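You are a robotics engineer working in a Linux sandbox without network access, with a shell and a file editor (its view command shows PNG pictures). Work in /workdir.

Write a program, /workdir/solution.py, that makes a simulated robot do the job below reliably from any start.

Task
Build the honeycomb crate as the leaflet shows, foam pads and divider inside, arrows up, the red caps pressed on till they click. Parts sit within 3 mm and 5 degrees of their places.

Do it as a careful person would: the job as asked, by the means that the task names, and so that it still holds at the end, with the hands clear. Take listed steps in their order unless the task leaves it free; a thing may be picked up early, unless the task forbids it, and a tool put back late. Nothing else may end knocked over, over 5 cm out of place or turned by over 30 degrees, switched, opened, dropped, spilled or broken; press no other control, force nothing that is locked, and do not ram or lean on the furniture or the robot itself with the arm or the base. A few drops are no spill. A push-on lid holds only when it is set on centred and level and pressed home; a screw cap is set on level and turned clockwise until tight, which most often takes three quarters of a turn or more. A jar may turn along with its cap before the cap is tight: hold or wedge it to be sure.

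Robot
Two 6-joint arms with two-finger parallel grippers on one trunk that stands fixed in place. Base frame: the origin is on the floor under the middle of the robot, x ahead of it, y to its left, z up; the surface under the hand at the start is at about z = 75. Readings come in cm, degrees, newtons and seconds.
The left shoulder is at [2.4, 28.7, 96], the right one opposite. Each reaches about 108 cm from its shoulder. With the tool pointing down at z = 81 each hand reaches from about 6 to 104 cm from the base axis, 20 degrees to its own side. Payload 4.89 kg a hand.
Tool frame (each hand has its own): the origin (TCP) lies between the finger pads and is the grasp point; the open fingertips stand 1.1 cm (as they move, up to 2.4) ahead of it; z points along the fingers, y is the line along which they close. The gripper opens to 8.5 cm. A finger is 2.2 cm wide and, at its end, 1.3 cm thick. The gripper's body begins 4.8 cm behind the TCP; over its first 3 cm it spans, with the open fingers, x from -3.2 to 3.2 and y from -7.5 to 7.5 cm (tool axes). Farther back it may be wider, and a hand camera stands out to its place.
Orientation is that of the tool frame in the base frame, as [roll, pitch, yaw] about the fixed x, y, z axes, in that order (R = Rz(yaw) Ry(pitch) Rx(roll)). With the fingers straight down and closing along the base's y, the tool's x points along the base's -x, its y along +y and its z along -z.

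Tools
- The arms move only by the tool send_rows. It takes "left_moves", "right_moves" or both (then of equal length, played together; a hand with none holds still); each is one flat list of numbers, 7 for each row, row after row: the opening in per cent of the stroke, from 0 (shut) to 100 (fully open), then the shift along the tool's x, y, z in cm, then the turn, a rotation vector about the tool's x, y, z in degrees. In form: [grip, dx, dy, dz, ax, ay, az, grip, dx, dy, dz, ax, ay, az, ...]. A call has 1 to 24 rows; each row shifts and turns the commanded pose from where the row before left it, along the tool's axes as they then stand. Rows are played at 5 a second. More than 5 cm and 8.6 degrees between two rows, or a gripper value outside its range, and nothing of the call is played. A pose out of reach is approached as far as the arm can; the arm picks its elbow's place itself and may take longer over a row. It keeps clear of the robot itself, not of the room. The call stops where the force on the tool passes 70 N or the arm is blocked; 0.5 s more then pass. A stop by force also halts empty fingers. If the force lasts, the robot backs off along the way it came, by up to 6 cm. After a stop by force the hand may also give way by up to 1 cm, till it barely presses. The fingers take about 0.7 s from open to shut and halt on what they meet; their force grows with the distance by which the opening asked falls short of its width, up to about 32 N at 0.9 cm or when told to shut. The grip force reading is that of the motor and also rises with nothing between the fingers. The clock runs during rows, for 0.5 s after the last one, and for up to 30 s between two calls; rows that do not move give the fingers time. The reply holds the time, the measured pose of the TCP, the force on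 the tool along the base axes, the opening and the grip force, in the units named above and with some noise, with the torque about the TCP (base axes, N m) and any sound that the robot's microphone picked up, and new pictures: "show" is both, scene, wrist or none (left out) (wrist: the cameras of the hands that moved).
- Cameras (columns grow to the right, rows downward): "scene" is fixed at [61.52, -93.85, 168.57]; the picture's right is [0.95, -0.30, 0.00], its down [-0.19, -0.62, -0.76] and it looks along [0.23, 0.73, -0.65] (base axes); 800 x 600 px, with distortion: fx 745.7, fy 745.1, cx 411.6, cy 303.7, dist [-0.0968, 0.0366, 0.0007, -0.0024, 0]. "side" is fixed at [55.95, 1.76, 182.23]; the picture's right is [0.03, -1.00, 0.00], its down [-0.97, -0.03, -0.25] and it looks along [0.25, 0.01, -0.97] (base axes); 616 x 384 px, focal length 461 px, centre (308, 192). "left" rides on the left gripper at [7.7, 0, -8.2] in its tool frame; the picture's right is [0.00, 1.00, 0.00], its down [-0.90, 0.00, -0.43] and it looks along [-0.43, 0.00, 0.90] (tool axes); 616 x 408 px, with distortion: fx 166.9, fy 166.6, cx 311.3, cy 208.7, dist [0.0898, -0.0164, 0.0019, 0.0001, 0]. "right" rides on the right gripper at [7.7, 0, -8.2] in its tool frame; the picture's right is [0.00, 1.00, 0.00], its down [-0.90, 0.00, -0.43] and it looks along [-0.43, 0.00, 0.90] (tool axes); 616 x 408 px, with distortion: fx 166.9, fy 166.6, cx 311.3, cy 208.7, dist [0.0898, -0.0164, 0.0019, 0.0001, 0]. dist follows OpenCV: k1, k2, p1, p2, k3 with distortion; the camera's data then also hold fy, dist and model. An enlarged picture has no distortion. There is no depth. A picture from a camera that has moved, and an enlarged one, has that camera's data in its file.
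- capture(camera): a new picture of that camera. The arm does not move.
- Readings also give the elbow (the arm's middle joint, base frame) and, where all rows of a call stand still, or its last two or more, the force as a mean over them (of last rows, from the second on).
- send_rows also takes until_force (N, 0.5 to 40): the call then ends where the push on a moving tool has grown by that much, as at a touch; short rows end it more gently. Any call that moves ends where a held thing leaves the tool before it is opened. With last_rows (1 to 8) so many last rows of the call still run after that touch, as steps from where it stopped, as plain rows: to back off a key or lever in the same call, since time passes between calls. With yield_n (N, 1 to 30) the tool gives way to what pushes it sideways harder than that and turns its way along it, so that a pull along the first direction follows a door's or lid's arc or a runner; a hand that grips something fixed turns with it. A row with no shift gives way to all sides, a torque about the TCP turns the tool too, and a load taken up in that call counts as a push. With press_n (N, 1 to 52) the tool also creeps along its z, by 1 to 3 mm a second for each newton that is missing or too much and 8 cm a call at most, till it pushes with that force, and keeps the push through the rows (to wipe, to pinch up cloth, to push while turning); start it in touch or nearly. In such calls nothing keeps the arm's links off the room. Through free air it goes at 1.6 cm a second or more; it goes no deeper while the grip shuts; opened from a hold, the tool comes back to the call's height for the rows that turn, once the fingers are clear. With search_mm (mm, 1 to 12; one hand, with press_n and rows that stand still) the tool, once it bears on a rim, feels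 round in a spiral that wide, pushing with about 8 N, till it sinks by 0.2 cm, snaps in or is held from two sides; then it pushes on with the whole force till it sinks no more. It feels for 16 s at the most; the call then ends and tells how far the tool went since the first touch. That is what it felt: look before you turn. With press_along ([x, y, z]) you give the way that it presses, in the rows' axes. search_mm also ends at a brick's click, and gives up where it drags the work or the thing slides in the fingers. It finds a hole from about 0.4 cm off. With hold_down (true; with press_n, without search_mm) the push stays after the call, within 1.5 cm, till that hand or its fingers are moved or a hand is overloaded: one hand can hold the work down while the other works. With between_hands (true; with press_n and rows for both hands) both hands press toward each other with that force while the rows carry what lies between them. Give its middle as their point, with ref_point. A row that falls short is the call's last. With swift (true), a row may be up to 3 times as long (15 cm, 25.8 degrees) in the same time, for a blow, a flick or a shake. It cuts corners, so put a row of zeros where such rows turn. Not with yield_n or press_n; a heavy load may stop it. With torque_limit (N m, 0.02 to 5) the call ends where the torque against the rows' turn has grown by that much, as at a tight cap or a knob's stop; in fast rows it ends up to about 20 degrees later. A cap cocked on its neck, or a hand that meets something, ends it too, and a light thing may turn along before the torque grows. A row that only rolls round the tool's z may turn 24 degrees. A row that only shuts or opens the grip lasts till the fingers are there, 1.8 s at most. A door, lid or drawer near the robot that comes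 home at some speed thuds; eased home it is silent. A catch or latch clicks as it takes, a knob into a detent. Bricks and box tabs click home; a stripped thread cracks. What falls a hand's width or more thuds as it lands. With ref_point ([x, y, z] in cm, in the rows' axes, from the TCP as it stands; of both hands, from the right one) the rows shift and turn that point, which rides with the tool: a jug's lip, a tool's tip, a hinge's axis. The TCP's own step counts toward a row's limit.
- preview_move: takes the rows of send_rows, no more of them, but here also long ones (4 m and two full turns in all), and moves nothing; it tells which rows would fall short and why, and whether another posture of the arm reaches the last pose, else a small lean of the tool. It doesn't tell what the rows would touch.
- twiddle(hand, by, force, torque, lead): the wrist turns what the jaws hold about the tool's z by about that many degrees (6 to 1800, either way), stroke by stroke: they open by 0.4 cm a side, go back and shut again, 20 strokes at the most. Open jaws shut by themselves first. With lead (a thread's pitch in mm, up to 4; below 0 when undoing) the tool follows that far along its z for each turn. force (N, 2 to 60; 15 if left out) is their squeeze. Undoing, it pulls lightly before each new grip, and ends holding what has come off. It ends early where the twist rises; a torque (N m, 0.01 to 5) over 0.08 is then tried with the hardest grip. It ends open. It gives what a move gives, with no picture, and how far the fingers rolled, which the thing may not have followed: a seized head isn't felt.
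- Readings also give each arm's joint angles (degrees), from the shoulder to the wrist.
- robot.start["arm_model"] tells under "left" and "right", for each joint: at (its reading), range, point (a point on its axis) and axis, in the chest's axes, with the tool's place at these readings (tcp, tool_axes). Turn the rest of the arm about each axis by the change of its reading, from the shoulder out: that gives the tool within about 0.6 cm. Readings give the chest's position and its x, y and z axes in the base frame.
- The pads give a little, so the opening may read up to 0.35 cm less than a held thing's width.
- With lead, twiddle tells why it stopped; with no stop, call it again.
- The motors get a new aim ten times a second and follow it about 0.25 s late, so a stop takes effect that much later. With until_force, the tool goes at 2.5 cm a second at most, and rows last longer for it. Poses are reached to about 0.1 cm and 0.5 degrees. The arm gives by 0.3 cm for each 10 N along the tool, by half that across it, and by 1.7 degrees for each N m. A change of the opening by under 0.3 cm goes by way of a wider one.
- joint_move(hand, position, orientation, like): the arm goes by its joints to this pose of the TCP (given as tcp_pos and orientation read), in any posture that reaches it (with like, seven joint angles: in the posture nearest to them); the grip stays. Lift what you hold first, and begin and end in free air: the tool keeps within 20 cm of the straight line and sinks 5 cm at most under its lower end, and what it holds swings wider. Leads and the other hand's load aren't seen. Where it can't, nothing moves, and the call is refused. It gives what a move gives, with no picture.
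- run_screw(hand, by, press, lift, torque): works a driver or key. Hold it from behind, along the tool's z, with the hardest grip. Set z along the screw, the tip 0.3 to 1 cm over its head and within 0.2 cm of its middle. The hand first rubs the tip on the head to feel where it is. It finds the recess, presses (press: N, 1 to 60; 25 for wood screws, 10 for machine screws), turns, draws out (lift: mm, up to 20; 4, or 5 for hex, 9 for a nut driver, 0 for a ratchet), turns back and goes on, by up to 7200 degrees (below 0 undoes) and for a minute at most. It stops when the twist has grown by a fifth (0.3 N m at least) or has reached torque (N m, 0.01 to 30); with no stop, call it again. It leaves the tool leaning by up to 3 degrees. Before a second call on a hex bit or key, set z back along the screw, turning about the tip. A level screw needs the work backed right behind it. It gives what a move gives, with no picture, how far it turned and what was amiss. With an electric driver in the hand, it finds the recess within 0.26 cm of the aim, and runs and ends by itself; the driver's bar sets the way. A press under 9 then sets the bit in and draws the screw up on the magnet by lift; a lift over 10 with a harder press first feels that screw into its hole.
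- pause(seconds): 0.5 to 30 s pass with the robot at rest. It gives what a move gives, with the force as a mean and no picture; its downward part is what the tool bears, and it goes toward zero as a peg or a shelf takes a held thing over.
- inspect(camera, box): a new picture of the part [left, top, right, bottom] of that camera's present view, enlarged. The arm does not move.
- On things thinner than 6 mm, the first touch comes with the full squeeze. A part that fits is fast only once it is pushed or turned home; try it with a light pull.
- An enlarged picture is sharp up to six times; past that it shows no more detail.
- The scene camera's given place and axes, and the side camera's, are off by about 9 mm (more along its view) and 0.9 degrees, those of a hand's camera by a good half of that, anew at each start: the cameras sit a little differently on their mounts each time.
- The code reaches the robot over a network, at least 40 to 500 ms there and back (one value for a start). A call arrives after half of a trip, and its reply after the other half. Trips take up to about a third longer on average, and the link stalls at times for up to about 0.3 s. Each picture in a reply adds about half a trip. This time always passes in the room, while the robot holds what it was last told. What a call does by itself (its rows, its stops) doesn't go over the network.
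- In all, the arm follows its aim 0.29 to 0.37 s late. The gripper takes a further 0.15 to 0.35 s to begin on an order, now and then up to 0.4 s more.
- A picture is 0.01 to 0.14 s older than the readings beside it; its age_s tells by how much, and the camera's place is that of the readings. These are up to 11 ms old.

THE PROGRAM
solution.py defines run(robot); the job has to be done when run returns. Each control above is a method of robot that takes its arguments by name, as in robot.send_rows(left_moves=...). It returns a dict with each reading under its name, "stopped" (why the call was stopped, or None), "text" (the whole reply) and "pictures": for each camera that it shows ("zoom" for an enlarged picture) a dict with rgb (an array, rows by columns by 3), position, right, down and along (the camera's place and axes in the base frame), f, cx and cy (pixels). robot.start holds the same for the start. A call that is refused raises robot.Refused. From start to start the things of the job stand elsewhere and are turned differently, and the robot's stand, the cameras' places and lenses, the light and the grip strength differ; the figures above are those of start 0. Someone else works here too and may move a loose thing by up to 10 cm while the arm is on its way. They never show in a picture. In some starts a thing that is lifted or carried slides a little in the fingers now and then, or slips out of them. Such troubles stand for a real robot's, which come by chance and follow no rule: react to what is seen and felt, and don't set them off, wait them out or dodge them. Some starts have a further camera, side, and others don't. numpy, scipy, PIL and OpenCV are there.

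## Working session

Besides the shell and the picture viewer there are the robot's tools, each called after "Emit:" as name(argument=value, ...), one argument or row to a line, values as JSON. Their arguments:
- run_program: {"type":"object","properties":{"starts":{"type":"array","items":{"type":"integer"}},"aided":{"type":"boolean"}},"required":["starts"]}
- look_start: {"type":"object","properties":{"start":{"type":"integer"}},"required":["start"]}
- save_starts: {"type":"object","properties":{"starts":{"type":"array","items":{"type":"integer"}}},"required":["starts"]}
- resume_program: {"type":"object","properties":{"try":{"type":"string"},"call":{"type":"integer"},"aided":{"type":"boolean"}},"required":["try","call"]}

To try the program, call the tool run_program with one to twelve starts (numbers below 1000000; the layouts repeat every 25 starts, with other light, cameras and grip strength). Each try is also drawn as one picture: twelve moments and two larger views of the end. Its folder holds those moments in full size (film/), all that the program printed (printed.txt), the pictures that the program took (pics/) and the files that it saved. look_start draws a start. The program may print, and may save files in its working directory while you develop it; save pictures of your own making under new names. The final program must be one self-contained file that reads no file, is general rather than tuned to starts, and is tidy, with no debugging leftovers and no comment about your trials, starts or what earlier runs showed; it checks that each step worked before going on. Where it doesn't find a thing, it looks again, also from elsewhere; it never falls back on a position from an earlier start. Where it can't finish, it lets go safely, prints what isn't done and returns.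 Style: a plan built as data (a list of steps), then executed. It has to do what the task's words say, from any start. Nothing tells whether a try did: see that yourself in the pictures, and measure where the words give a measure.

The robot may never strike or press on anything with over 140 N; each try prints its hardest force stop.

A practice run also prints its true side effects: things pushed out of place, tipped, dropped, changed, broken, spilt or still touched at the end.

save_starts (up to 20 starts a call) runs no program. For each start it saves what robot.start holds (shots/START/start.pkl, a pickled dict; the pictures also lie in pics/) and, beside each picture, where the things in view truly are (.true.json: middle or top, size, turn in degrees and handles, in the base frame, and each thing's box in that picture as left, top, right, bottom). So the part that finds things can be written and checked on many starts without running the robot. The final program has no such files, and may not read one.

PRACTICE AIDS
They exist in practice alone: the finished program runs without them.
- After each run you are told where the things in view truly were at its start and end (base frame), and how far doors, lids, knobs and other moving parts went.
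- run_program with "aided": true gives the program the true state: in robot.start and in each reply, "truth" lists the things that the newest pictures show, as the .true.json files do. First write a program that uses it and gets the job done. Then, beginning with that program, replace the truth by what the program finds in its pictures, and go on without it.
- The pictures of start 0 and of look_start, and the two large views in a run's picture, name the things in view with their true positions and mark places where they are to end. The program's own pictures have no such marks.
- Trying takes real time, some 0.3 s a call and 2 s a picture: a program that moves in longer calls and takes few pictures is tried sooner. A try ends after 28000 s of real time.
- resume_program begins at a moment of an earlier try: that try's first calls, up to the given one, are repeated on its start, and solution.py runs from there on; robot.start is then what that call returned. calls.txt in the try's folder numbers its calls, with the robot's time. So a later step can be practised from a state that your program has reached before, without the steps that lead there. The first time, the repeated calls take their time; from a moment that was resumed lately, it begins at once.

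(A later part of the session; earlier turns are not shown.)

Emit:
run_program(
  starts=[104,105,106,107,108,109,110,111,112,113,114,115],
)

```text
start 104: the program ran to its end; ended at 1064 s after 548 calls; force stops 0; side effects: none; picture: runs/042_start104/film.png
truly, at the start (base frame, cm): corner post middle [90.5, -16.0, 82.1], turned -90.0 degrees; corner post middle [90.5, -20.0, 82.1], turned 0.0 degrees; corner post middle [89.5, -25.0, 82.1], turned 90.0 degrees; corner post middle [89.5, -31.0, 82.1], turned 180.0 degrees; short wall middle [66.4, -24.5, 80.8], turned -90.0 degrees; short wall middle [69.7, -24.5, 80.8], turned -90.0 degrees; white divider middle [73.0, -24.5, 80.0], turned -90.0 degrees; long wall middle [76.3, -24.5, 80.8], turned -90.0 degrees; long wall middle [79.6, -24.5, 80.8], turned -90.0 degrees; foam pad middle [89.7, 31.7, 76.0], turned -89.0 degrees; foam pad middle [97.5, 35.0, 76.0], turned -85.0 degrees; crate lid middle [75.1, 38.0, 77.2], turned -93.0 degrees; corner cap middle [96.1, 3.9, 75.9], turned 6.0 degrees; corner cap middle [91.1, 14.7, 75.9], turned -3.0 degrees; corner cap middle [90.2, 8.5, 75.9], turned -9.0 degrees; corner cap middle [89.6, -8.5, 75.9], turned -4.0 degrees
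truly, at the end (base frame, cm): corner post middle [81.7, 13.9, 86.6], turned 180.0 degrees; corner post middle [68.4, -6.0, 86.6], turned 0.0 degrees; corner post middle [81.7, -6.0, 86.6], turned 91.0 degrees; corner post middle [68.5, 13.9, 86.6], turned -90.0 degrees; short wall middle [75.0, -6.6, 85.3], turned -180.0 degrees; short wall middle [75.1, 14.5, 85.3], turned 0.0 degrees; white divider middle [75.1, 4.1, 84.5], turned -90.0 degrees; long wall middle [67.9, 4.0, 85.3], turned -90.0 degrees; long wall middle [82.3, 4.0, 85.3], turned -90.0 degrees; foam pad middle [78.8, 4.1, 81.3], turned -90.0 degrees; foam pad middle [71.5, 4.0, 81.3], turned -90.0 degrees; crate lid middle [75.1, 4.0, 92.5], turned -90.0 degrees; corner cap middle [82.3, 14.5, 92.7], turned -6.0 degrees; corner cap middle [67.9, 14.5, 92.7], turned -8.0 degrees; corner cap middle [67.9, -6.5, 92.7], turned 15.0 degrees; corner cap middle [82.3, -6.5, 92.7], turned -5.0 degrees
The crate is built.

start 105: the program ran to its end; ended at 1280 s after 623 calls; force stops 0; side effects: none; picture: runs/042_start105/film.png
truly, at the start (base frame, cm): corner post middle [90.5, -16.0, 82.1], turned -90.0 degrees; corner post middle [90.5, -20.0, 82.1], turned 0.0 degrees; corner post middle [89.5, -25.0, 82.1], turned 90.0 degrees; corner post middle [89.5, -31.0, 82.1], turned 180.0 degrees; short wall middle [66.4, -24.5, 80.8], turned -90.0 degrees; short wall middle [69.7, -24.5, 80.8], turned -90.0 degrees; white divider middle [73.0, -24.5, 80.0], turned -90.0 degrees; long wall middle [76.3, -24.5, 80.8], turned -90.0 degrees; long wall middle [79.6, -24.5, 80.8], turned -90.0 degrees; foam pad middle [88.9, 31.3, 76.0], turned -94.0 degrees; foam pad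 middle [100.7, 31.1, 76.0], turned -71.0 degrees; crate lid middle [73.5, 36.2, 77.2], turned -83.0 degrees; corner cap middle [92.2, 18.6, 75.9], turned 16.0 degrees; corner cap middle [93.2, 10.5, 75.9], turned 16.0 degrees; corner cap middle [89.7, 1.3, 75.9], turned 1.0 degrees; corner cap middle [92.7, -4.1, 75.9], turned 29.0 degrees
truly, at the end (base frame, cm): corner post middle [81.9, 13.9, 86.6], turned -180.0 degrees; corner post middle [68.6, -6.0, 86.6], turned 1.0 degrees; corner post middle [81.9, -6.0, 86.6], turned 89.0 degrees; corner post middle [68.6, 13.9, 86.6], turned -90.0 degrees; short wall middle [75.3, -6.5, 85.3], turned 0.0 degrees; short wall middle [75.2, 14.5, 85.3], turned 0.0 degrees; white divider middle [75.3, 3.9, 84.5], turned -90.0 degrees; long wall middle [68.1, 4.0, 85.3], turned -90.0 degrees; long wall middle [82.5, 4.0, 85.3], turned -90.0 degrees; foam pad middle [78.9, 4.0, 81.3], turned -90.0 degrees; foam pad middle [71.5, 4.0, 81.3], turned -90.0 degrees; crate lid middle [75.3, 3.9, 92.5], turned -90.0 degrees; corner cap middle [82.4, 14.5, 92.7], turned 29.0 degrees; corner cap middle [68.0, 14.5, 92.7], turned 9.0 degrees; corner cap middle [82.5, -6.6, 92.7], turned -19.0 degrees; corner cap middle [68.1, -6.6, 92.7], turned 68.0 degrees
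the long wall is not where it was; trying again
the cap is not where it was; trying again
The crate is built.

start 106: the program ran to its end; ended at 1286 s after 568 calls; force stops 0; side effects: none; picture: runs/042_start106/film.png
truly, at the start (base frame, cm): corner post middle [90.5, -16.0, 82.1], turned -90.0 degrees; corner post middle [90.5, -20.0, 82.1], turned 0.0 degrees; corner post middle [89.5, -25.0, 82.1], turned 90.0 degrees; corner post middle [89.5, -31.0, 82.1], turned 180.0 degrees; short wall middle [66.4, -24.5, 80.8], turned -90.0 degrees; short wall middle [69.7, -24.5, 80.8], turned -90.0 degrees; white divider middle [73.0, -24.5, 80.0], turned -90.0 degrees; long wall middle [76.3, -24.5, 80.8], turned -90.0 degrees; long wall middle [79.6, -24.5, 80.8], turned -90.0 degrees; foam pad middle [90.6, 33.1, 76.0], turned -90.0 degrees; foam pad middle [97.0, 31.0, 76.0], turned -90.0 degrees; crate lid middle [74.3, 33.0, 77.2], turned -86.0 degrees; corner cap middle [90.1, 17.0, 75.9], turned -24.0 degrees; corner cap middle [94.0, 11.4, 75.9], turned 7.0 degrees; corner cap middle [92.6, 5.8, 75.9], turned 11.0 degrees; corner cap middle [93.5, -1.3, 75.9], turned -28.0 degrees
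truly, at the end (base frame, cm): corner post middle [81.8, 14.0, 86.6], turned 180.0 degrees; corner post middle [68.5, -6.0, 86.6], turned 0.0 degrees; corner post middle [81.8, -5.9, 86.6], turned 90.0 degrees; corner post middle [68.4, 13.9, 86.6], turned -90.0 degrees; short wall middle [75.1, -6.5, 85.3], turned -180.0 degrees; short wall middle [75.1, 14.5, 85.3], turned 0.0 degrees; white divider middle [75.1, 4.2, 84.5], turned -90.0 degrees; long wall middle [67.9, 4.0, 85.3], turned -90.0 degrees; long wall middle [82.3, 4.0, 85.3], turned -90.0 degrees; foam pad middle [78.7, 4.0, 81.3], turned -90.0 degrees; foam pad middle [71.5, 4.1, 81.3], turned -90.0 degrees; crate lid middle [75.0, 4.0, 92.5], turned -90.0 degrees; corner cap middle [67.9, 14.5, 92.7], turned -31.0 degrees; corner cap middle [82.3, 14.5, 92.7], turned -9.0 degrees; corner cap middle [67.9, -6.5, 92.7], turned 64.0 degrees; corner cap middle [82.3, -6.4, 92.7], turned -17.0 degrees
the pad is not where it was; trying again
The crate is built.

start 107: the program ran to its end; ended at 1027 s after 526 calls; force stops 0; side effects: none; picture: runs/042_start107/film.png
truly, at the start (base frame, cm): corner post middle [90.5, -16.0, 82.1], turned -90.0 degrees; corner post middle [90.5, -20.0, 82.1], turned 0.0 degrees; corner post middle [89.5, -25.0, 82.1], turned 90.0 degrees; corner post middle [89.5, -31.0, 82.1], turned 180.0 degrees; short wall middle [66.4, -24.5, 80.8], turned -90.0 degrees; short wall middle [69.7, -24.5, 80.8], turned -90.0 degrees; white divider middle [73.0, -24.5, 80.0], turned -90.0 degrees; long wall middle [76.3, -24.5, 80.8], turned -90.0 degrees; long wall middle [79.6, -24.5, 80.8], turned -90.0 degrees; foam pad middle [90.1,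 32.3, 76.0], turned -93.0 degrees; foam pad middle [97.0, 31.0, 76.0], turned -90.0 degrees; crate lid middle [72.6, 36.0, 77.2], turned -83.0 degrees; corner cap middle [89.5, 17.5, 75.9], turned -2.0 degrees; corner cap middle [94.8, 8.5, 75.9], turned -32.0 degrees; corner cap middle [95.7, 2.6, 75.9], turned 2.0 degrees; corner cap middle [94.4, -4.5, 75.9], turned 21.0 degrees
truly, at the end (base frame, cm): corner post middle [81.7, 14.1, 86.6], turned 180.0 degrees; corner post middle [68.4, -5.9, 86.6], turned 0.0 degrees; corner post middle [81.7, -5.8, 86.6], turned 90.0 degrees; corner post middle [68.4, 14.1, 86.6], turned -90.0 degrees; short wall middle [75.0, -6.4, 85.3], turned 0.0 degrees; short wall middle [75.0, 14.6, 85.3], turned 0.0 degrees; white divider middle [75.1, 4.2, 84.5], turned -90.0 degrees; long wall middle [67.9, 4.2, 85.3], turned -90.0 degrees; long wall middle [82.2, 4.1, 85.3], turned -90.0 degrees; foam pad middle [78.8, 4.2, 81.3], turned -90.0 degrees; foam pad middle [71.5, 4.2, 81.3], turned -90.0 degrees; crate lid middle [75.1, 4.0, 92.5], turned -90.0 degrees; corner cap middle [82.3, 14.6, 92.7], turned -12.0 degrees; corner cap middle [67.9, 14.6, 92.7], turned -46.0 degrees; corner cap middle [82.3, -6.4, 92.7], turned 25.0 degrees; corner cap middle [67.9, -6.4, 92.7], turned 63.0 degrees
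The crate is built.

start 108: the program ran to its end; ended at 1206 s after 599 calls; force stops 0; side effects: none; picture: runs/042_start108/film.png
truly, at the start (base frame, cm): corner post middle [90.5, -16.0, 82.1], turned -90.0 degrees; corner post middle [90.5, -20.0, 82.1], turned 0.0 degrees; corner post middle [89.5, -25.0, 82.1], turned 90.0 degrees; corner post middle [89.5, -31.0, 82.1], turned 180.0 degrees; short wall middle [66.4, -24.5, 80.8], turned -90.0 degrees; short wall middle [69.7, -24.5, 80.8], turned -90.0 degrees; white divider middle [73.0, -24.5, 80.0], turned -90.0 degrees; long wall middle [76.3, -24.5, 80.8], turned -90.0 degrees; long wall middle [79.6, -24.5, 80.8], turned -90.0 degrees; foam pad middle [88.8, 30.4, 76.0], turned -92.0 degrees; foam pad middle [99.1, 31.7, 76.0], turned -74.0 degrees; crate lid middle [72.7, 36.7, 77.2], turned -83.0 degrees; corner cap middle [89.7, 12.7, 75.9], turned 6.0 degrees; corner cap middle [94.6, 10.5, 75.9], turned -14.0 degrees; corner cap middle [92.4, 1.3, 75.9], turned -16.0 degrees; corner cap middle [89.6, -5.9, 75.9], turned 0.0 degrees
truly, at the end (base frame, cm): corner post middle [81.8, 14.0, 86.6], turned -180.0 degrees; corner post middle [68.4, -5.9, 86.6], turned 0.0 degrees; corner post middle [81.8, -5.9, 86.6], turned 88.0 degrees; corner post middle [68.4, 14.0, 86.6], turned -90.0 degrees; short wall middle [75.1, -6.4, 85.3], turned -180.0 degrees; short wall middle [75.1, 14.6, 85.3], turned 0.0 degrees; white divider middle [75.1, 4.0, 84.5], turned -90.0 degrees; long wall middle [67.9, 4.1, 85.3], turned -90.0 degrees; long wall middle [82.3, 4.1, 85.3], turned -90.0 degrees; foam pad middle [78.9, 4.0, 81.3], turned -91.0 degrees; foam pad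 middle [71.5, 4.2, 81.3], turned -90.0 degrees; crate lid middle [75.1, 4.0, 92.5], turned -90.0 degrees; corner cap middle [67.9, 14.6, 92.7], turned -1.0 degrees; corner cap middle [82.3, 14.5, 92.7], turned -29.0 degrees; corner cap middle [67.9, -6.5, 92.7], turned 40.0 degrees; corner cap middle [82.3, -6.4, 92.7], turned 2.0 degrees
The crate is built.

start 109: the program ran to its end; ended at 1171 s after 582 calls; force stops 0; side effects: none; picture: runs/042_start109/film.png
truly, at the start (base frame, cm): corner post middle [90.5, -16.0, 82.1], turned -90.0 degrees; corner post middle [90.5, -20.0, 82.1], turned 0.0 degrees; corner post middle [89.5, -25.0, 82.1], turned 90.0 degrees; corner post middle [89.5, -31.0, 82.1], turned 180.0 degrees; short wall middle [66.4, -24.5, 80.8], turned -90.0 degrees; short wall middle [69.7, -24.5, 80.8], turned -90.0 degrees; white divider middle [73.0, -24.5, 80.0], turned -90.0 degrees; long wall middle [76.3, -24.5, 80.8], turned -90.0 degrees; long wall middle [79.6, -24.5, 80.8], turned -90.0 degrees; foam pad middle [87.8, 31.2, 76.0], turned -98.0 degrees; foam pad middle [96.5, 29.1, 76.0], turned -96.0 degrees; crate lid middle [73.0, 36.2, 77.2], turned -92.0 degrees; corner cap middle [92.8, 12.0, 75.9], turned 15.0 degrees; corner cap middle [90.0, 6.0, 75.9], turned -1.0 degrees; corner cap middle [95.5, 0.8, 75.9], turned 18.0 degrees; corner cap middle [96.6, -4.6, 75.9], turned 11.0 degrees
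truly, at the end (base frame, cm): corner post middle [81.7, 14.1, 86.6], turned -180.0 degrees; corner post middle [68.5, -5.9, 86.6], turned 1.0 degrees; corner post middle [81.7, -5.9, 86.6], turned 90.0 degrees; corner post middle [68.4, 14.0, 86.6], turned -90.0 degrees; short wall middle [75.1, -6.4, 85.3], turned 180.0 degrees; short wall middle [75.1, 14.6, 85.3], turned -180.0 degrees; white divider middle [75.1, 4.2, 84.5], turned -90.0 degrees; long wall middle [67.9, 4.1, 85.3], turned -90.0 degrees; long wall middle [82.3, 4.1, 85.3], turned -90.0 degrees; foam pad middle [78.8, 4.2, 81.3], turned -90.0 degrees; foam pad middle [71.5, 4.1, 81.3], turned -89.0 degrees; crate lid middle [75.0, 4.0, 92.5], turned -90.0 degrees; corner cap middle [67.9, 14.6, 92.7], turned 10.0 degrees; corner cap middle [67.9, -6.4, 92.7], turned 55.0 degrees; corner cap middle [82.3, 14.6, 92.7], turned 7.0 degrees; corner cap middle [82.3, -6.4, 92.7], turned 54.0 degrees
The crate is built.

start 110: the program ran to its end; ended at 1123 s after 562 calls; force stops 0; side effects: none; picture: runs/042_start110/film.png
truly, at the start (base frame, cm): corner post middle [90.5, -16.0, 82.1], turned -90.0 degrees; corner post middle [90.5, -20.0, 82.1], turned 0.0 degrees; corner post middle [89.5, -25.0, 82.1], turned 90.0 degrees; corner post middle [89.5, -31.0, 82.1], turned 180.0 degrees; short wall middle [66.4, -24.5, 80.8], turned -90.0 degrees; short wall middle [69.7, -24.5, 80.8], turned -90.0 degrees; white divider middle [73.0, -24.5, 80.0], turned -90.0 degrees; long wall middle [76.3, -24.5, 80.8], turned -90.0 degrees; long wall middle [79.6, -24.5, 80.8], turned -90.0 degrees; foam pad middle [88.7, 28.0, 76.0], turned -87.0 degrees; foam pad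 middle [97.0, 36.5, 76.0], turned -100.0 degrees; crate lid middle [73.5, 38.2, 77.2], turned -88.0 degrees; corner cap middle [92.2, 13.0, 75.9], turned -3.0 degrees; corner cap middle [95.6, 7.7, 75.9], turned -4.0 degrees; corner cap middle [91.6, 0.3, 75.9], turned -12.0 degrees; corner cap middle [97.9, -1.9, 75.9], turned -5.0 degrees
truly, at the end (base frame, cm): corner post middle [81.8, 14.0, 86.6], turned -180.0 degrees; corner post middle [68.6, -5.9, 86.6], turned 0.0 degrees; corner post middle [81.9, -5.9, 86.6], turned 90.0 degrees; corner post middle [68.5, 14.0, 86.6], turned -90.0 degrees; short wall middle [75.2, -6.5, 85.3], turned -180.0 degrees; short wall middle [75.1, 14.6, 85.3], turned 0.0 degrees; white divider middle [75.2, 4.1, 84.5], turned -90.0 degrees; long wall middle [68.0, 4.0, 85.3], turned -90.0 degrees; long wall middle [82.4, 4.1, 85.3], turned -90.0 degrees; foam pad middle [79.0, 4.0, 81.3], turned -90.0 degrees; foam pad middle [71.6, 4.0, 81.3], turned -90.0 degrees; crate lid middle [75.2, 4.0, 92.5], turned -90.0 degrees; corner cap middle [82.4, 14.6, 92.7], turned -9.0 degrees; corner cap middle [68.0, 14.6, 92.7], turned -17.0 degrees; corner cap middle [82.4, -6.5, 92.7], turned -30.0 degrees; corner cap middle [68.0, -6.5, 92.7], turned -22.0 degrees
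The crate is built.

start 111: the program ran to its end; ended at 1446 s after 658 calls; force stops 0; side effects: none; picture: runs/042_start111/film.png
truly, at the start (base frame, cm): corner post middle [90.5, -16.0, 82.1], turned -90.0 degrees; corner post middle [90.5, -20.0, 82.1], turned 0.0 degrees; corner post middle [89.5, -25.0, 82.1], turned 90.0 degrees; corner post middle [89.5, -31.0, 82.1], turned 180.0 degrees; short wall middle [66.4, -24.5, 80.8], turned -90.0 degrees; short wall middle [69.7, -24.5, 80.8], turned -90.0 degrees; white divider middle [73.0, -24.5, 80.0], turned -90.0 degrees; long wall middle [76.3, -24.5, 80.8], turned -90.0 degrees; long wall middle [79.6, -24.5, 80.8], turned -90.0 degrees; foam pad middle [90.3, 28.9, 76.0], turned -89.0 degrees; foam pad middle [98.8, 26.1, 76.0], turned -96.0 degrees; crate lid middle [75.4, 36.1, 77.2], turned -90.0 degrees; corner cap middle [96.5, 2.1, 75.9], turned 8.0 degrees; corner cap middle [92.1, 11.6, 75.9], turned 14.0 degrees; corner cap middle [90.5, 2.5, 75.9], turned 20.0 degrees; corner cap middle [89.4, -5.9, 75.9], turned -6.0 degrees
truly, at the end (base frame, cm): corner post middle [81.7, -5.9, 86.6], turned 90.0 degrees; corner post middle [68.4, -5.9, 86.6], turned -1.0 degrees; corner post middle [81.7, 14.0, 86.6], turned 177.0 degrees; corner post middle [68.4, 14.0, 86.6], turned -89.0 degrees; short wall middle [75.0, -6.4, 85.3], turned 0.0 degrees; short wall middle [75.1, 14.6, 85.3], turned 0.0 degrees; white divider middle [75.1, 4.1, 84.5], turned -90.0 degrees; long wall middle [67.9, 4.0, 85.3], turned -90.0 degrees; long wall middle [82.2, 4.0, 85.3], turned -90.0 degrees; foam pad middle [78.8, 4.0, 81.3], turned -90.0 degrees; foam pad middle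 [71.4, 4.1, 81.3], turned -90.0 degrees; crate lid middle [75.1, 4.0, 92.5], turned -90.0 degrees; corner cap middle [67.9, -6.5, 92.7], turned 33.0 degrees; corner cap middle [67.9, 14.6, 92.7], turned 8.0 degrees; corner cap middle [82.3, 14.6, 92.7], turned 10.0 degrees; corner cap middle [82.3, -6.4, 92.7], turned 33.0 degrees
the cap is not where it was; trying again
The crate is built.

start 112: the program ran to its end; ended at 1100 s after 588 calls; force stops 0; side effects: none; picture: runs/042_start112/film.png
truly, at the start (base frame, cm): corner post middle [90.5, -16.0, 82.1], turned -90.0 degrees; corner post middle [90.5, -20.0, 82.1], turned 0.0 degrees; corner post middle [89.5, -25.0, 82.1], turned 90.0 degrees; corner post middle [89.5, -31.0, 82.1], turned 180.0 degrees; short wall middle [66.4, -24.5, 80.8], turned -90.0 degrees; short wall middle [69.7, -24.5, 80.8], turned -90.0 degrees; white divider middle [73.0, -24.5, 80.0], turned -90.0 degrees; long wall middle [76.3, -24.5, 80.8], turned -90.0 degrees; long wall middle [79.6, -24.5, 80.8], turned -90.0 degrees; foam pad middle [89.9, 28.5, 76.0], turned -89.0 degrees; foam pad middle [102.8, 30.4, 76.0], turned -62.0 degrees; crate lid middle [73.5, 37.3, 77.2], turned -80.0 degrees; corner cap middle [91.4, 17.0, 75.9], turned 10.0 degrees; corner cap middle [89.8, 5.7, 75.9], turned -7.0 degrees; corner cap middle [89.9, 0.3, 75.9], turned -5.0 degrees; corner cap middle [90.7, -8.6, 75.9], turned -3.0 degrees
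truly, at the end (base frame, cm): corner post middle [81.9, -5.8, 86.6], turned 90.0 degrees; corner post middle [68.6, -5.9, 86.6], turned 0.0 degrees; corner post middle [81.9, 14.1, 86.6], turned 180.0 degrees; corner post middle [68.5, 14.0, 86.6], turned -90.0 degrees; short wall middle [75.2, -6.4, 85.3], turned -180.0 degrees; short wall middle [75.1, 14.6, 85.3], turned 0.0 degrees; white divider middle [75.2, 4.1, 84.5], turned -90.0 degrees; long wall middle [68.0, 4.1, 85.3], turned -90.0 degrees; long wall middle [82.4, 4.1, 85.3], turned -90.0 degrees; foam pad middle [78.9, 4.0, 81.3], turned -89.0 degrees; foam pad middle [71.5, 4.0, 81.3], turned -89.0 degrees; crate lid middle [75.2, 4.1, 92.5], turned -89.0 degrees; corner cap middle [82.4, 14.6, 92.7], turned 13.0 degrees; corner cap middle [68.0, 14.5, 92.7], turned -19.0 degrees; corner cap middle [68.1, -6.4, 92.7], turned 98.0 degrees; corner cap middle [82.4, -6.4, 92.7], turned 6.0 degrees
the cap slipped out of the fingers; trying again
The crate is built.

start 113: the program ran to its end; ended at 1114 s after 585 calls; force stops 0; side effects: none; picture: runs/042_start113/film.png
truly, at the start (base frame, cm): corner post middle [90.5, -16.0, 82.1], turned -90.0 degrees; corner post middle [90.5, -20.0, 82.1], turned 0.0 degrees; corner post middle [89.5, -25.0, 82.1], turned 90.0 degrees; corner post middle [89.5, -31.0, 82.1], turned 180.0 degrees; short wall middle [66.4, -24.5, 80.8], turned -90.0 degrees; short wall middle [69.7, -24.5, 80.8], turned -90.0 degrees; white divider middle [73.0, -24.5, 80.0], turned -90.0 degrees; long wall middle [76.3, -24.5, 80.8], turned -90.0 degrees; long wall middle [79.6, -24.5, 80.8], turned -90.0 degrees; foam pad middle [89.2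, 31.7, 76.0], turned -94.0 degrees; foam pad middle [96.4, 31.5, 76.0], turned -92.0 degrees; crate lid middle [74.9, 36.1, 77.2], turned -92.0 degrees; corner cap middle [96.8, 2.5, 75.9], turned 3.0 degrees; corner cap middle [91.4, 12.6, 75.9], turned -21.0 degrees; corner cap middle [89.9, 7.2, 75.9], turned -17.0 degrees; corner cap middle [93.9, -6.7, 75.9], turned -2.0 degrees
truly, at the end (base frame, cm): corner post middle [81.8, 14.0, 86.6], turned 180.0 degrees; corner post middle [68.4, -5.9, 86.6], turned 0.0 degrees; corner post middle [81.7, -6.0, 86.6], turned 92.0 degrees; corner post middle [68.4, 14.0, 86.6], turned -90.0 degrees; short wall middle [75.0, -6.5, 85.3], turned 0.0 degrees; short wall middle [75.1, 14.5, 85.3], turned 180.0 degrees; white divider middle [75.1, 4.1, 84.5], turned -90.0 degrees; long wall middle [67.9, 4.1, 85.3], turned -90.0 degrees; long wall middle [82.3, 4.0, 85.3], turned -90.0 degrees; foam pad middle [78.9, 4.0, 81.3], turned -90.0 degrees; foam pad middle [71.4, 4.0, 81.3], turned -89.0 degrees; crate lid middle [75.1, 4.0, 92.5], turned -90.0 degrees; corner cap middle [67.9, -6.5, 92.7], turned 26.0 degrees; corner cap middle [82.4, 14.5, 92.7], turned -27.0 degrees; corner cap middle [67.9, 14.5, 92.7], turned -29.0 degrees; corner cap middle [82.3, -6.5, 92.7], turned 1.0 degrees
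The crate is built.

start 114: the program ran to its end; ended at 1116 s after 529 calls; force stops 0; side effects: none; picture: runs/042_start114/film.png
truly, at the start (base frame, cm): corner post middle [90.5, -16.0, 82.1], turned -90.0 degrees; corner post middle [90.5, -20.0, 82.1], turned 0.0 degrees; corner post middle [89.5, -25.0, 82.1], turned 90.0 degrees; corner post middle [89.5, -31.0, 82.1], turned 180.0 degrees; short wall middle [66.4, -24.5, 80.8], turned -90.0 degrees; short wall middle [69.7, -24.5, 80.8], turned -90.0 degrees; white divider middle [73.0, -24.5, 80.0], turned -90.0 degrees; long wall middle [76.3, -24.5, 80.8], turned -90.0 degrees; long wall middle [79.6, -24.5, 80.8], turned -90.0 degrees; foam pad middle [89.2, 31.0, 76.0], turned -89.0 degrees; foam pad middle [97.5, 28.5, 76.0], turned -88.0 degrees; crate lid middle [73.6, 38.1, 77.2], turned -101.0 degrees; corner cap middle [90.5, 14.8, 75.9], turned 1.0 degrees; corner cap middle [92.7, 9.8, 75.9], turned -15.0 degrees; corner cap middle [90.1, 2.6, 75.9], turned -2.0 degrees; corner cap middle [96.1, 0.4, 75.9], turned -23.0 degrees
truly, at the end (base frame, cm): corner post middle [81.8, 14.0, 86.6], turned 180.0 degrees; corner post middle [68.6, -5.9, 86.6], turned 0.0 degrees; corner post middle [81.8, -5.9, 86.6], turned 90.0 degrees; corner post middle [68.5, 14.0, 86.6], turned -90.0 degrees; short wall middle [75.2, -6.5, 85.3], turned 0.0 degrees; short wall middle [75.1, 14.6, 85.3], turned 0.0 degrees; white divider middle [75.2, 3.9, 84.5], turned -90.0 degrees; long wall middle [68.0, 4.1, 85.3], turned -90.0 degrees; long wall middle [82.3, 4.1, 85.3], turned -90.0 degrees; foam pad middle [78.8, 4.1, 81.3], turned -90.0 degrees; foam pad middle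 [71.6, 4.0, 81.3], turned -90.0 degrees; crate lid middle [75.2, 4.0, 92.5], turned -90.0 degrees; corner cap middle [68.0, 14.6, 92.7], turned -18.0 degrees; corner cap middle [82.3, 14.6, 92.7], turned -24.0 degrees; corner cap middle [68.0, -6.5, 92.7], turned -13.0 degrees; corner cap middle [82.3, -6.4, 92.7], turned -21.0 degrees
The crate is built.

start 115: the program ran to its end; ended at 1049 s after 526 calls; force stops 0; side effects: none; picture: runs/042_start115/film.png
truly, at the start (base frame, cm): corner post middle [90.5, -16.0, 82.1], turned -90.0 degrees; corner post middle [90.5, -20.0, 82.1], turned 0.0 degrees; corner post middle [89.5, -25.0, 82.1], turned 90.0 degrees; corner post middle [89.5, -31.0, 82.1], turned 180.0 degrees; short wall middle [66.4, -24.5, 80.8], turned -90.0 degrees; short wall middle [69.7, -24.5, 80.8], turned -90.0 degrees; white divider middle [73.0, -24.5, 80.0], turned -90.0 degrees; long wall middle [76.3, -24.5, 80.8], turned -90.0 degrees; long wall middle [79.6, -24.5, 80.8], turned -90.0 degrees; foam pad middle [89.3, 28.2, 76.0], turned -87.0 degrees; foam pad middle [96.6, 29.1, 76.0], turned -91.0 degrees; crate lid middle [73.7, 36.8, 77.2], turned -82.0 degrees; corner cap middle [94.3, 16.3, 75.9], turned -9.0 degrees; corner cap middle [90.8, 11.2, 75.9], turned 4.0 degrees; corner cap middle [90.0, -0.6, 75.9], turned 0.0 degrees; corner cap middle [96.8, -0.3, 75.9], turned 33.0 degrees
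truly, at the end (base frame, cm): corner post middle [81.7, 14.1, 86.6], turned 179.0 degrees; corner post middle [68.4, -5.9, 86.6], turned 0.0 degrees; corner post middle [81.8, -5.9, 86.6], turned 89.0 degrees; corner post middle [68.5, 14.0, 86.6], turned -90.0 degrees; short wall middle [75.1, -6.4, 85.3], turned -180.0 degrees; short wall middle [75.1, 14.6, 85.3], turned -180.0 degrees; white divider middle [75.1, 4.1, 84.5], turned -90.0 degrees; long wall middle [67.9, 4.1, 85.3], turned -90.0 degrees; long wall middle [82.3, 4.1, 85.3], turned -90.0 degrees; foam pad middle [78.8, 4.1, 81.3], turned -90.0 degrees; foam pad middle [71.5, 4.1, 81.3], turned -89.0 degrees; crate lid middle [75.1, 4.0, 92.5], turned -90.0 degrees; corner cap middle [67.9, 14.6, 92.7], turned -19.0 degrees; corner cap middle [82.3, 14.6, 92.7], turned -11.0 degrees; corner cap middle [82.3, -6.4, 92.7], turned -2.0 degrees; corner cap middle [67.9, -6.4, 92.7], turned 99.0 degrees
The crate is built.
```

View /workdir/runs/042_start112/film.png

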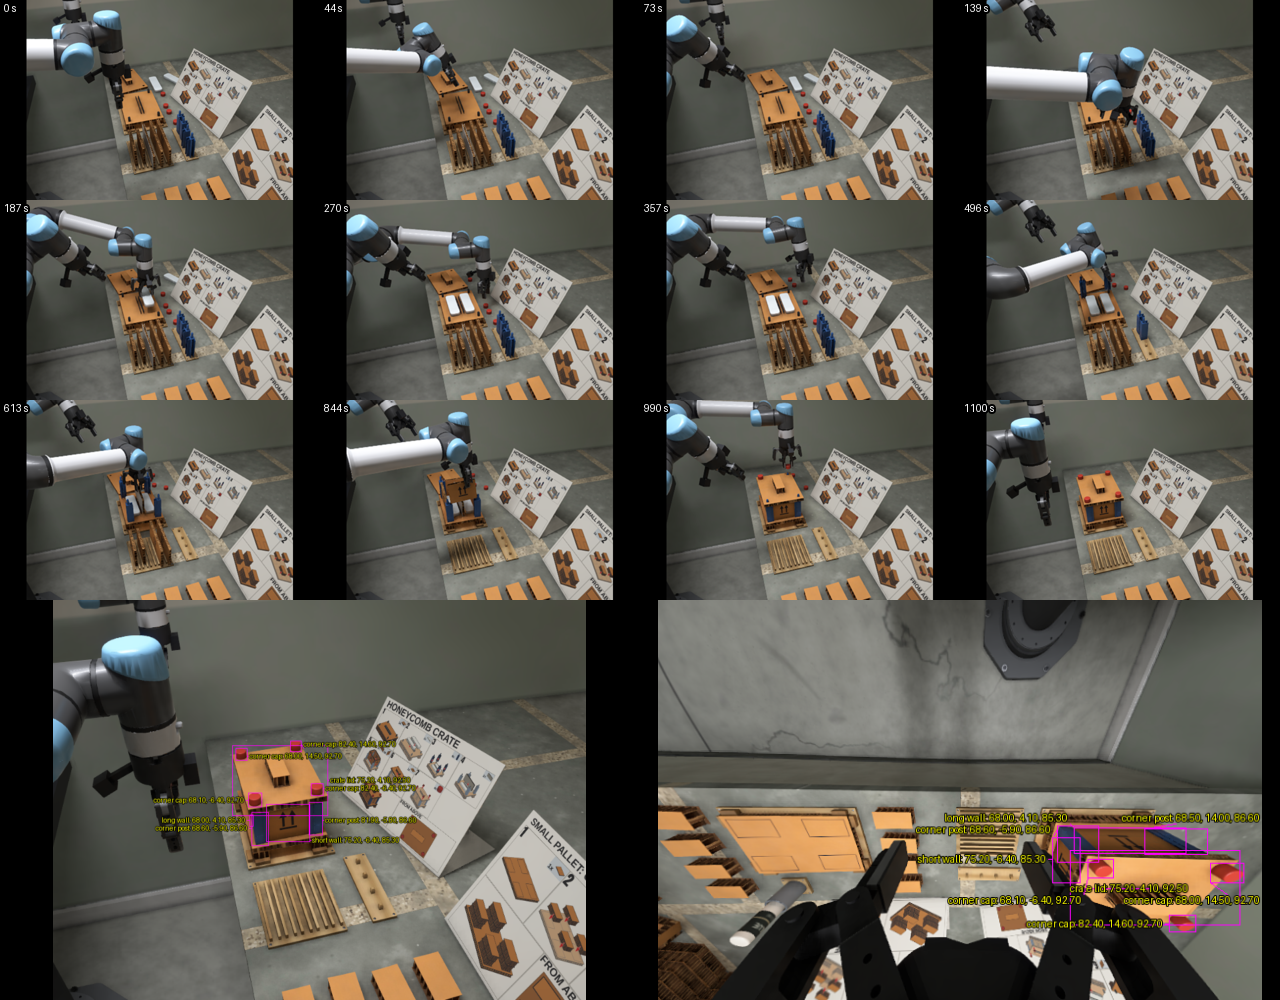

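```bash
cd /workdir; cp solution.py dev/final_042.py; ls runs/042_start112 runs/042_start112/film; ls runs/042_start112/pics | wc -l; head -5 runs/042_start112/calls.txt | cut -c1-250; du -sh runs; df -h . | tail -1
```

```text
runs/042_start112:
calls.txt
film
film.png
pics
printed.txt
solution.py

runs/042_start112/film:
00_0s.png
01_44s.png
02_73s.png
03_139s.png
04_187s.png
05_270s.png
06_357s.png
07_496s.png
08_613s.png
09_844s.png
10_990s.png
11_1100s.png
300
1 2.2 s send_rows
2 4.8 s send_rows
3 8.3 s send_rows
4 8.3 s inspect
5 11.3 s send_rows
13G	runs
/dev/vda        252G   15G   67G  18% /
```

```bash
cd /workdir; cat > dev/ends.py <<'E'
import sys,glob,cv2,numpy as np
ims=[]
for d in sorted(glob.glob(f'/workdir/runs/{sys.argv[1]}_start*')):
    f=sorted(glob.glob(d+'/film/*.png'))[-1]; im=cv2.imread(f)
    h=cv2.cvtColor(im,cv2.COLOR_BGR2HSV); m=((h[...,0]<6)|(h[...,0]>174))&(h[...,1]>140)&(h[...,2]>70)
    ys,xs=np.nonzero(m); cx,cy=int(np.median(xs)),int(np.median(ys))+35
    p=cv2.copyMakeBorder(im,150,150,150,150,cv2.BORDER_CONSTANT)[cy+50:cy+250,cx+50:cx+250]
    p=cv2.resize(p,(300,300),interpolation=cv2.INTER_CUBIC); cv2.putText(p,d.split('start')[-1],(4,18),0,0.6,(0,255,255),2); ims.append(p)
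while len(ims)%4: ims.append(0*ims[0])
cv2.imwrite('/tmp/ends.png',np.vstack([np.hstack(ims[i:i+4]) for i in range(0,len(ims),4)]))
E
python3 dev/ends.py 042; ls pics | head; find . -iname '*leaf*' | head; ls runs | head -4; ls runs/001_*/pics 2>/dev/null | head -30
```

```text
m_right.png
m_side.png
./runs/004_start0/leaf_left.png
./runs/004_start0/leaf_side.png
./runs/004_start0/leaf_side.pkl
./runs/004_start0/leaf_left.pkl
./runs/004_start0/leaf_scene.png
./runs/004_start0/leaf_scene.pkl
./runs/004_start0/leaf_left_z.pkl
./runs/004_start0/leaf_left_z.png
./runs/005_start0/leaf2.png
./runs/005_start0/leafs0.png
002_start1
004_start0
005_start0
006_start0
```

View /tmp/ends.png

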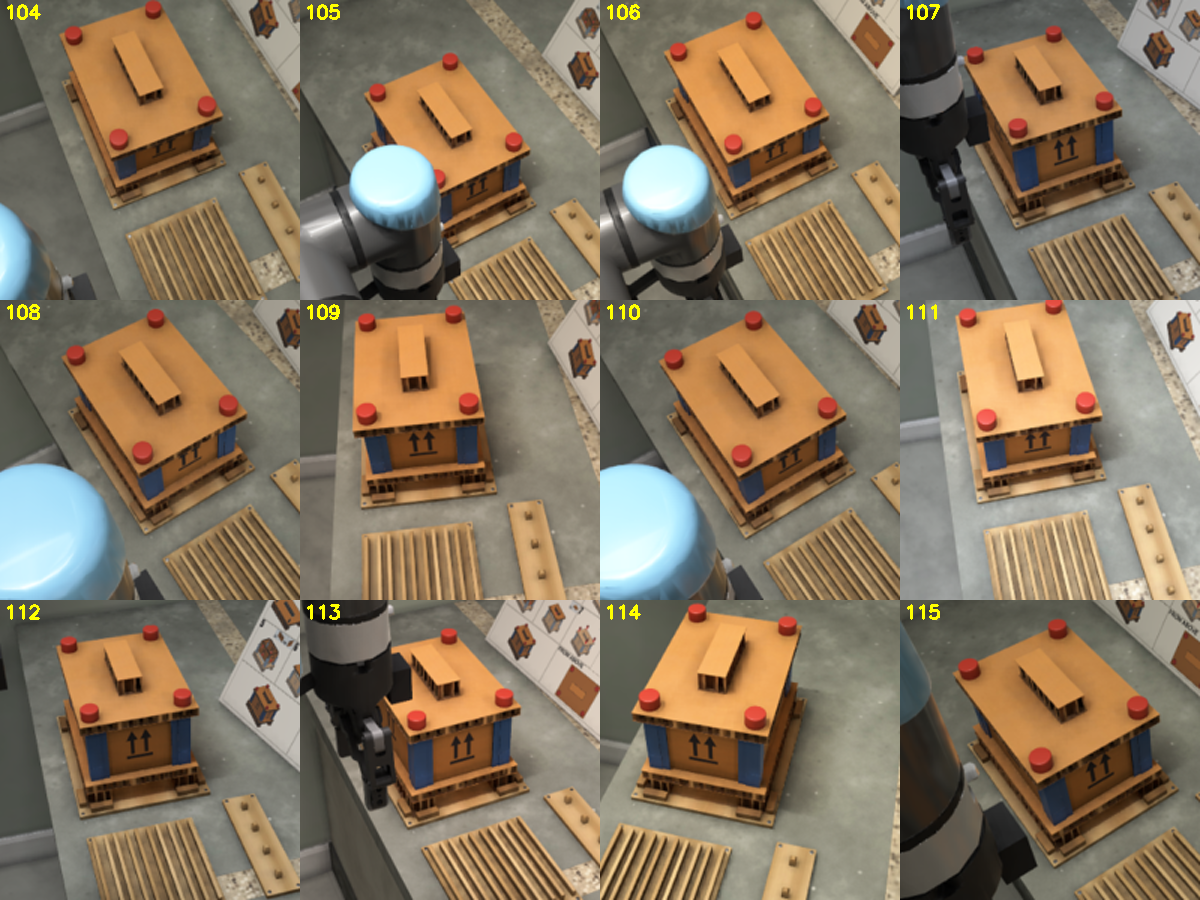

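View /workdir/runs/005_start0/leaf2.png

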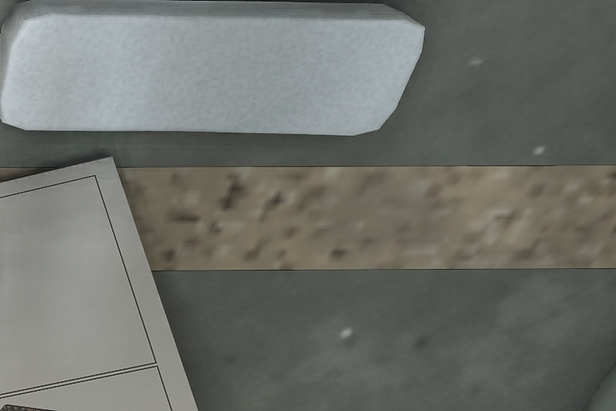

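```bash
cd /workdir; ls runs/005_start0 | head -40; cat runs/042_start112/printed.txt; grep -c . runs/042_start112/calls.txt; tail -3 runs/042_start112/calls.txt
```

```text
base_scene.pkl
base_scene.png
calls.txt
caps_scene.pkl
caps_scene.png
film.png
leaf0.pkl
leaf0.png
leaf1.pkl
leaf1.png
leaf2.pkl
leaf2.png
leaf3.pkl
leaf3.png
leaf4.pkl
leaf4.png
leaf5.pkl
leaf5.png
leaf6.pkl
leaf6.png
leaf7.pkl
leaf7.png
leaf8.pkl
leaf8.png
leaf_left.pkl
leaf_left.png
leafs0.pkl
leafs0.png
leafs1.pkl
leafs1.png
leafs2.pkl
leafs2.png
leafs3.pkl
leafs3.png
leafs4.pkl
leafs4.png
lid_scene.pkl
lid_scene.png
m.png
m2.png
the cap slipped out of the fingers; trying again
The crate is built.
588
586 1090.8 s inspect
587 1096.3 s send_rows
588 1099.7 s send_rows
```

View /workdir/runs/005_start0/m2.png

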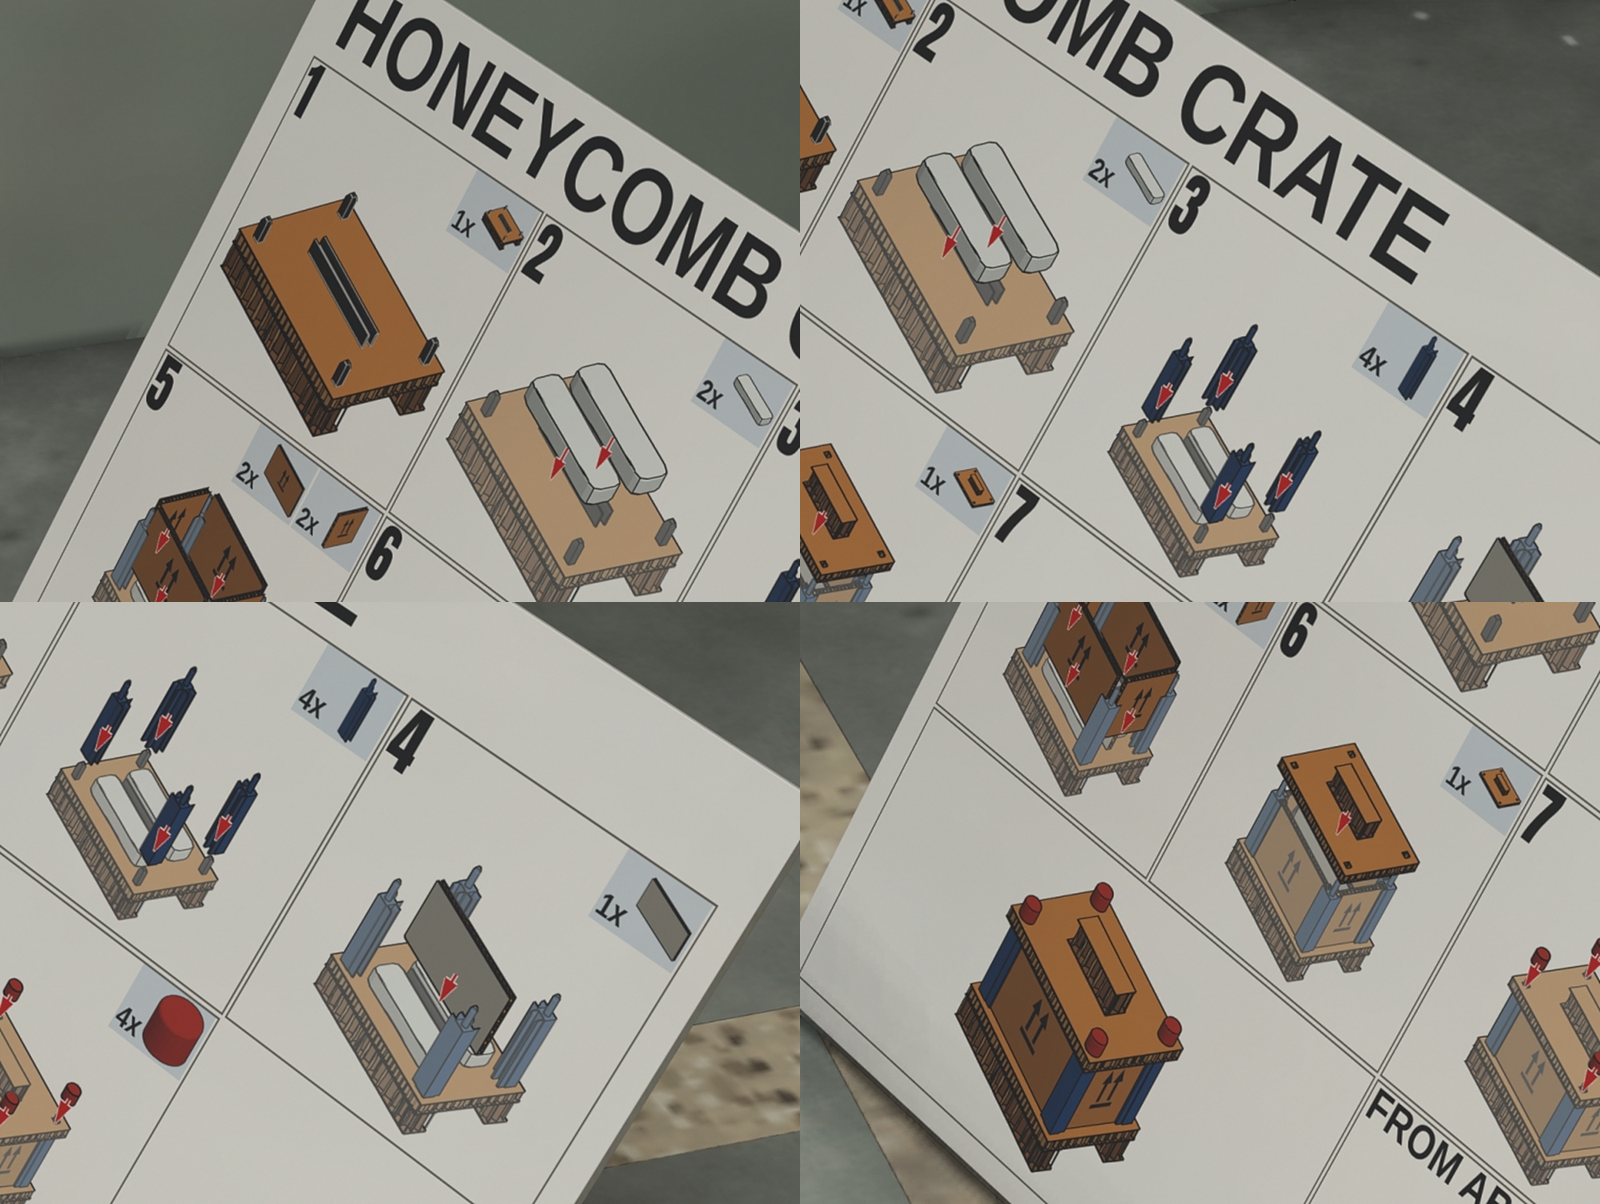

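```bash
cd /workdir; for d in runs/0[2-4]*; do [ -f $d/log.txt ] || continue; awk -v d=$(basename $d) '/^== /{step=$2} /^## DROP/{h=1} /^[0-9]+ t=/{prev=last; last=$0} /^## the .* slipped/{ if(!h){ match(last,/p=\[[^]]*\]/); p=substr(last,RSTART,RLENGTH); match(prev,/p=\[[^]]*\]/); q=substr(prev,RSTART,RLENGTH); split(last,a," "); match(last,/in row [0-9]+/); r=substr(last,RSTART,RLENGTH); hd=(index(last,"heard")?substr(last,index(last,"heard"),30):""); print d,"step",step,$3,a[1],a[4],r,q,"->",p,hd}; h=0}' $d/log.txt; done | cut -c1-190; ls -d runs/0[2-4]* | wc -l
```

```text
024_start8 step 2 pad 73 rows=14 in row 13 p=[88.92, 30.42, 81.42] -> p=[82.26, 12.14, 90.05] 
025_start27 step 4 cap 178 rows=5 in row 1 p=[94.95, 29.17, 80.36] -> p=[94.91, 29.18, 80.32] 
025_start27 step 20 cap 524 rows=24 in row 15 p=[91.16, 41.48, 80.66] -> p=[82.7, 23.69, 96.89] heard: thud']
025_start29 step 12 long 332 rows=17 in row 8 p=[76.21, -24.39, 88.38] -> p=[76.09, -24.3, 103.23] 
025_start30 step 4 cap 155 rows=16 in row 16 p=[89.46, 1.42, 80.69] -> p=[89.78, 36.84, 81.72] 
025_start30 step 8 post 284 rows=24 in row 9 p=[90.52, -15.5, 87.44] -> p=[89.39, -14.57, 93.63] 
025_start35 step 21 cap 581 rows=21 in row 14 p=[93.81, 32.2, 80.77] -> p=[89.18, 17.69, 98.34] heard: thud']
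026_start35 step 15 short 476 rows=15 in row 9 p=[66.46, -26.57, 88.29] -> p=[68.9, -18.55, 98.83] heard: thud']
026_start40 step 3 pad 87 rows=6 in row 6 p=[96.43, 29.04, 78.18] -> p=[96.45, 29.08, 81.22] 
027_start43 step 4 cap 191 rows=6  p=[91.81, 0.68, 77.86] -> p=[91.78, 0.75, 80.81] 
027_start47 step 18 cap 758 rows=15 in row 15 p=[88.08, 27.08, 80.76] -> p=[67.98, 14.38, 99.6] heard: thud']
027_start48 step 3 pad 94 rows=7 in row 2 p=[70.96, 4.12, 90.8] -> p=[70.95, 4.13, 90.77] 
027_start48 step 4 cap 169 rows=6  p=[91.25, 9.33, 77.68] -> p=[91.21, 9.34, 80.61] 
027_start48 step 7 post 300 rows=15 in row 15 p=[90.4, -20.6, 87.52] -> p=[71.79, -8.65, 97.39] heard: thud']
028_start52 step 6 post 208 rows=24 in row 16 p=[90.58, -15.79, 87.6] -> p=[89.04, -10.05, 99.92] heard: thud']
030_start62 step 2 pad 81 rows=5 in row 5 p=[78.9, 3.93, 87.52] -> p=[78.9, 4.01, 85.51] 
031_start66 step 4 cap 163 rows=16 in row 13 p=[90.94, -5.67, 80.77] -> p=[92.37, 21.48, 82.35] 
031_start66 step 17 lid 663 rows=21 in row 16 p=[72.02, 34.18, 82.29] -> p=[73.89, 17.77, 101.79] heard: thud']
035_start72 step 9 pad 519 rows=24 in row 20 p=[71.13, 3.74, 99.82] -> p=[71.17, 4.08, 91.15] 
040_start87 step 4 cap 153 rows=6  p=[89.41, 0.28, 77.85] -> p=[89.45, 0.35, 80.75] 
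040_start88 step 4 cap 178 rows=6  p=[96.15, 2.73, 77.74] -> p=[96.14, 2.66, 80.7] 
040_start90 step 18 cap 1186 rows=17 in row 16 p=[89.25, 27.96, 80.77] -> p=[70.56, 15.99, 99.99] 
041_start101 step 3 pad 92 rows=19 in row 13 p=[95.35, 36.4, 81.08] -> p=[81.5, 17.9, 88.05] heard: thud']
041_start101 step 4 cap 193 rows=18 in row 12 p=[94.59, 0.67, 80.66] -> p=[91.18, 23.68, 82.31] 
041_start101 step 4 cap 238 rows=17 in row 11 p=[91.48, -6.75, 80.73] -> p=[91.55, 13.03, 80.77] 
041_start96 step 4 cap 181 rows=16 in row 16 p=[91.0, -7.35, 80.79] -> p=[94.69, 24.43, 80.38] 
041_start96 step 18 cap 502 rows=17 in row 15 p=[89.11, 35.01, 80.63] -> p=[71.83, 18.47, 98.07] heard: thud, thud']
041_start97 step 2 pad 77 rows=17 in row 9 p=[89.47, 33.88, 81.06] -> p=[86.13, 25.1, 88.99] 
041_start97 step 14 short 460 rows=24 in row 14 p=[69.67, -26.69, 88.26] -> p=[69.95, -21.27, 104.38] heard: thud']
112
```

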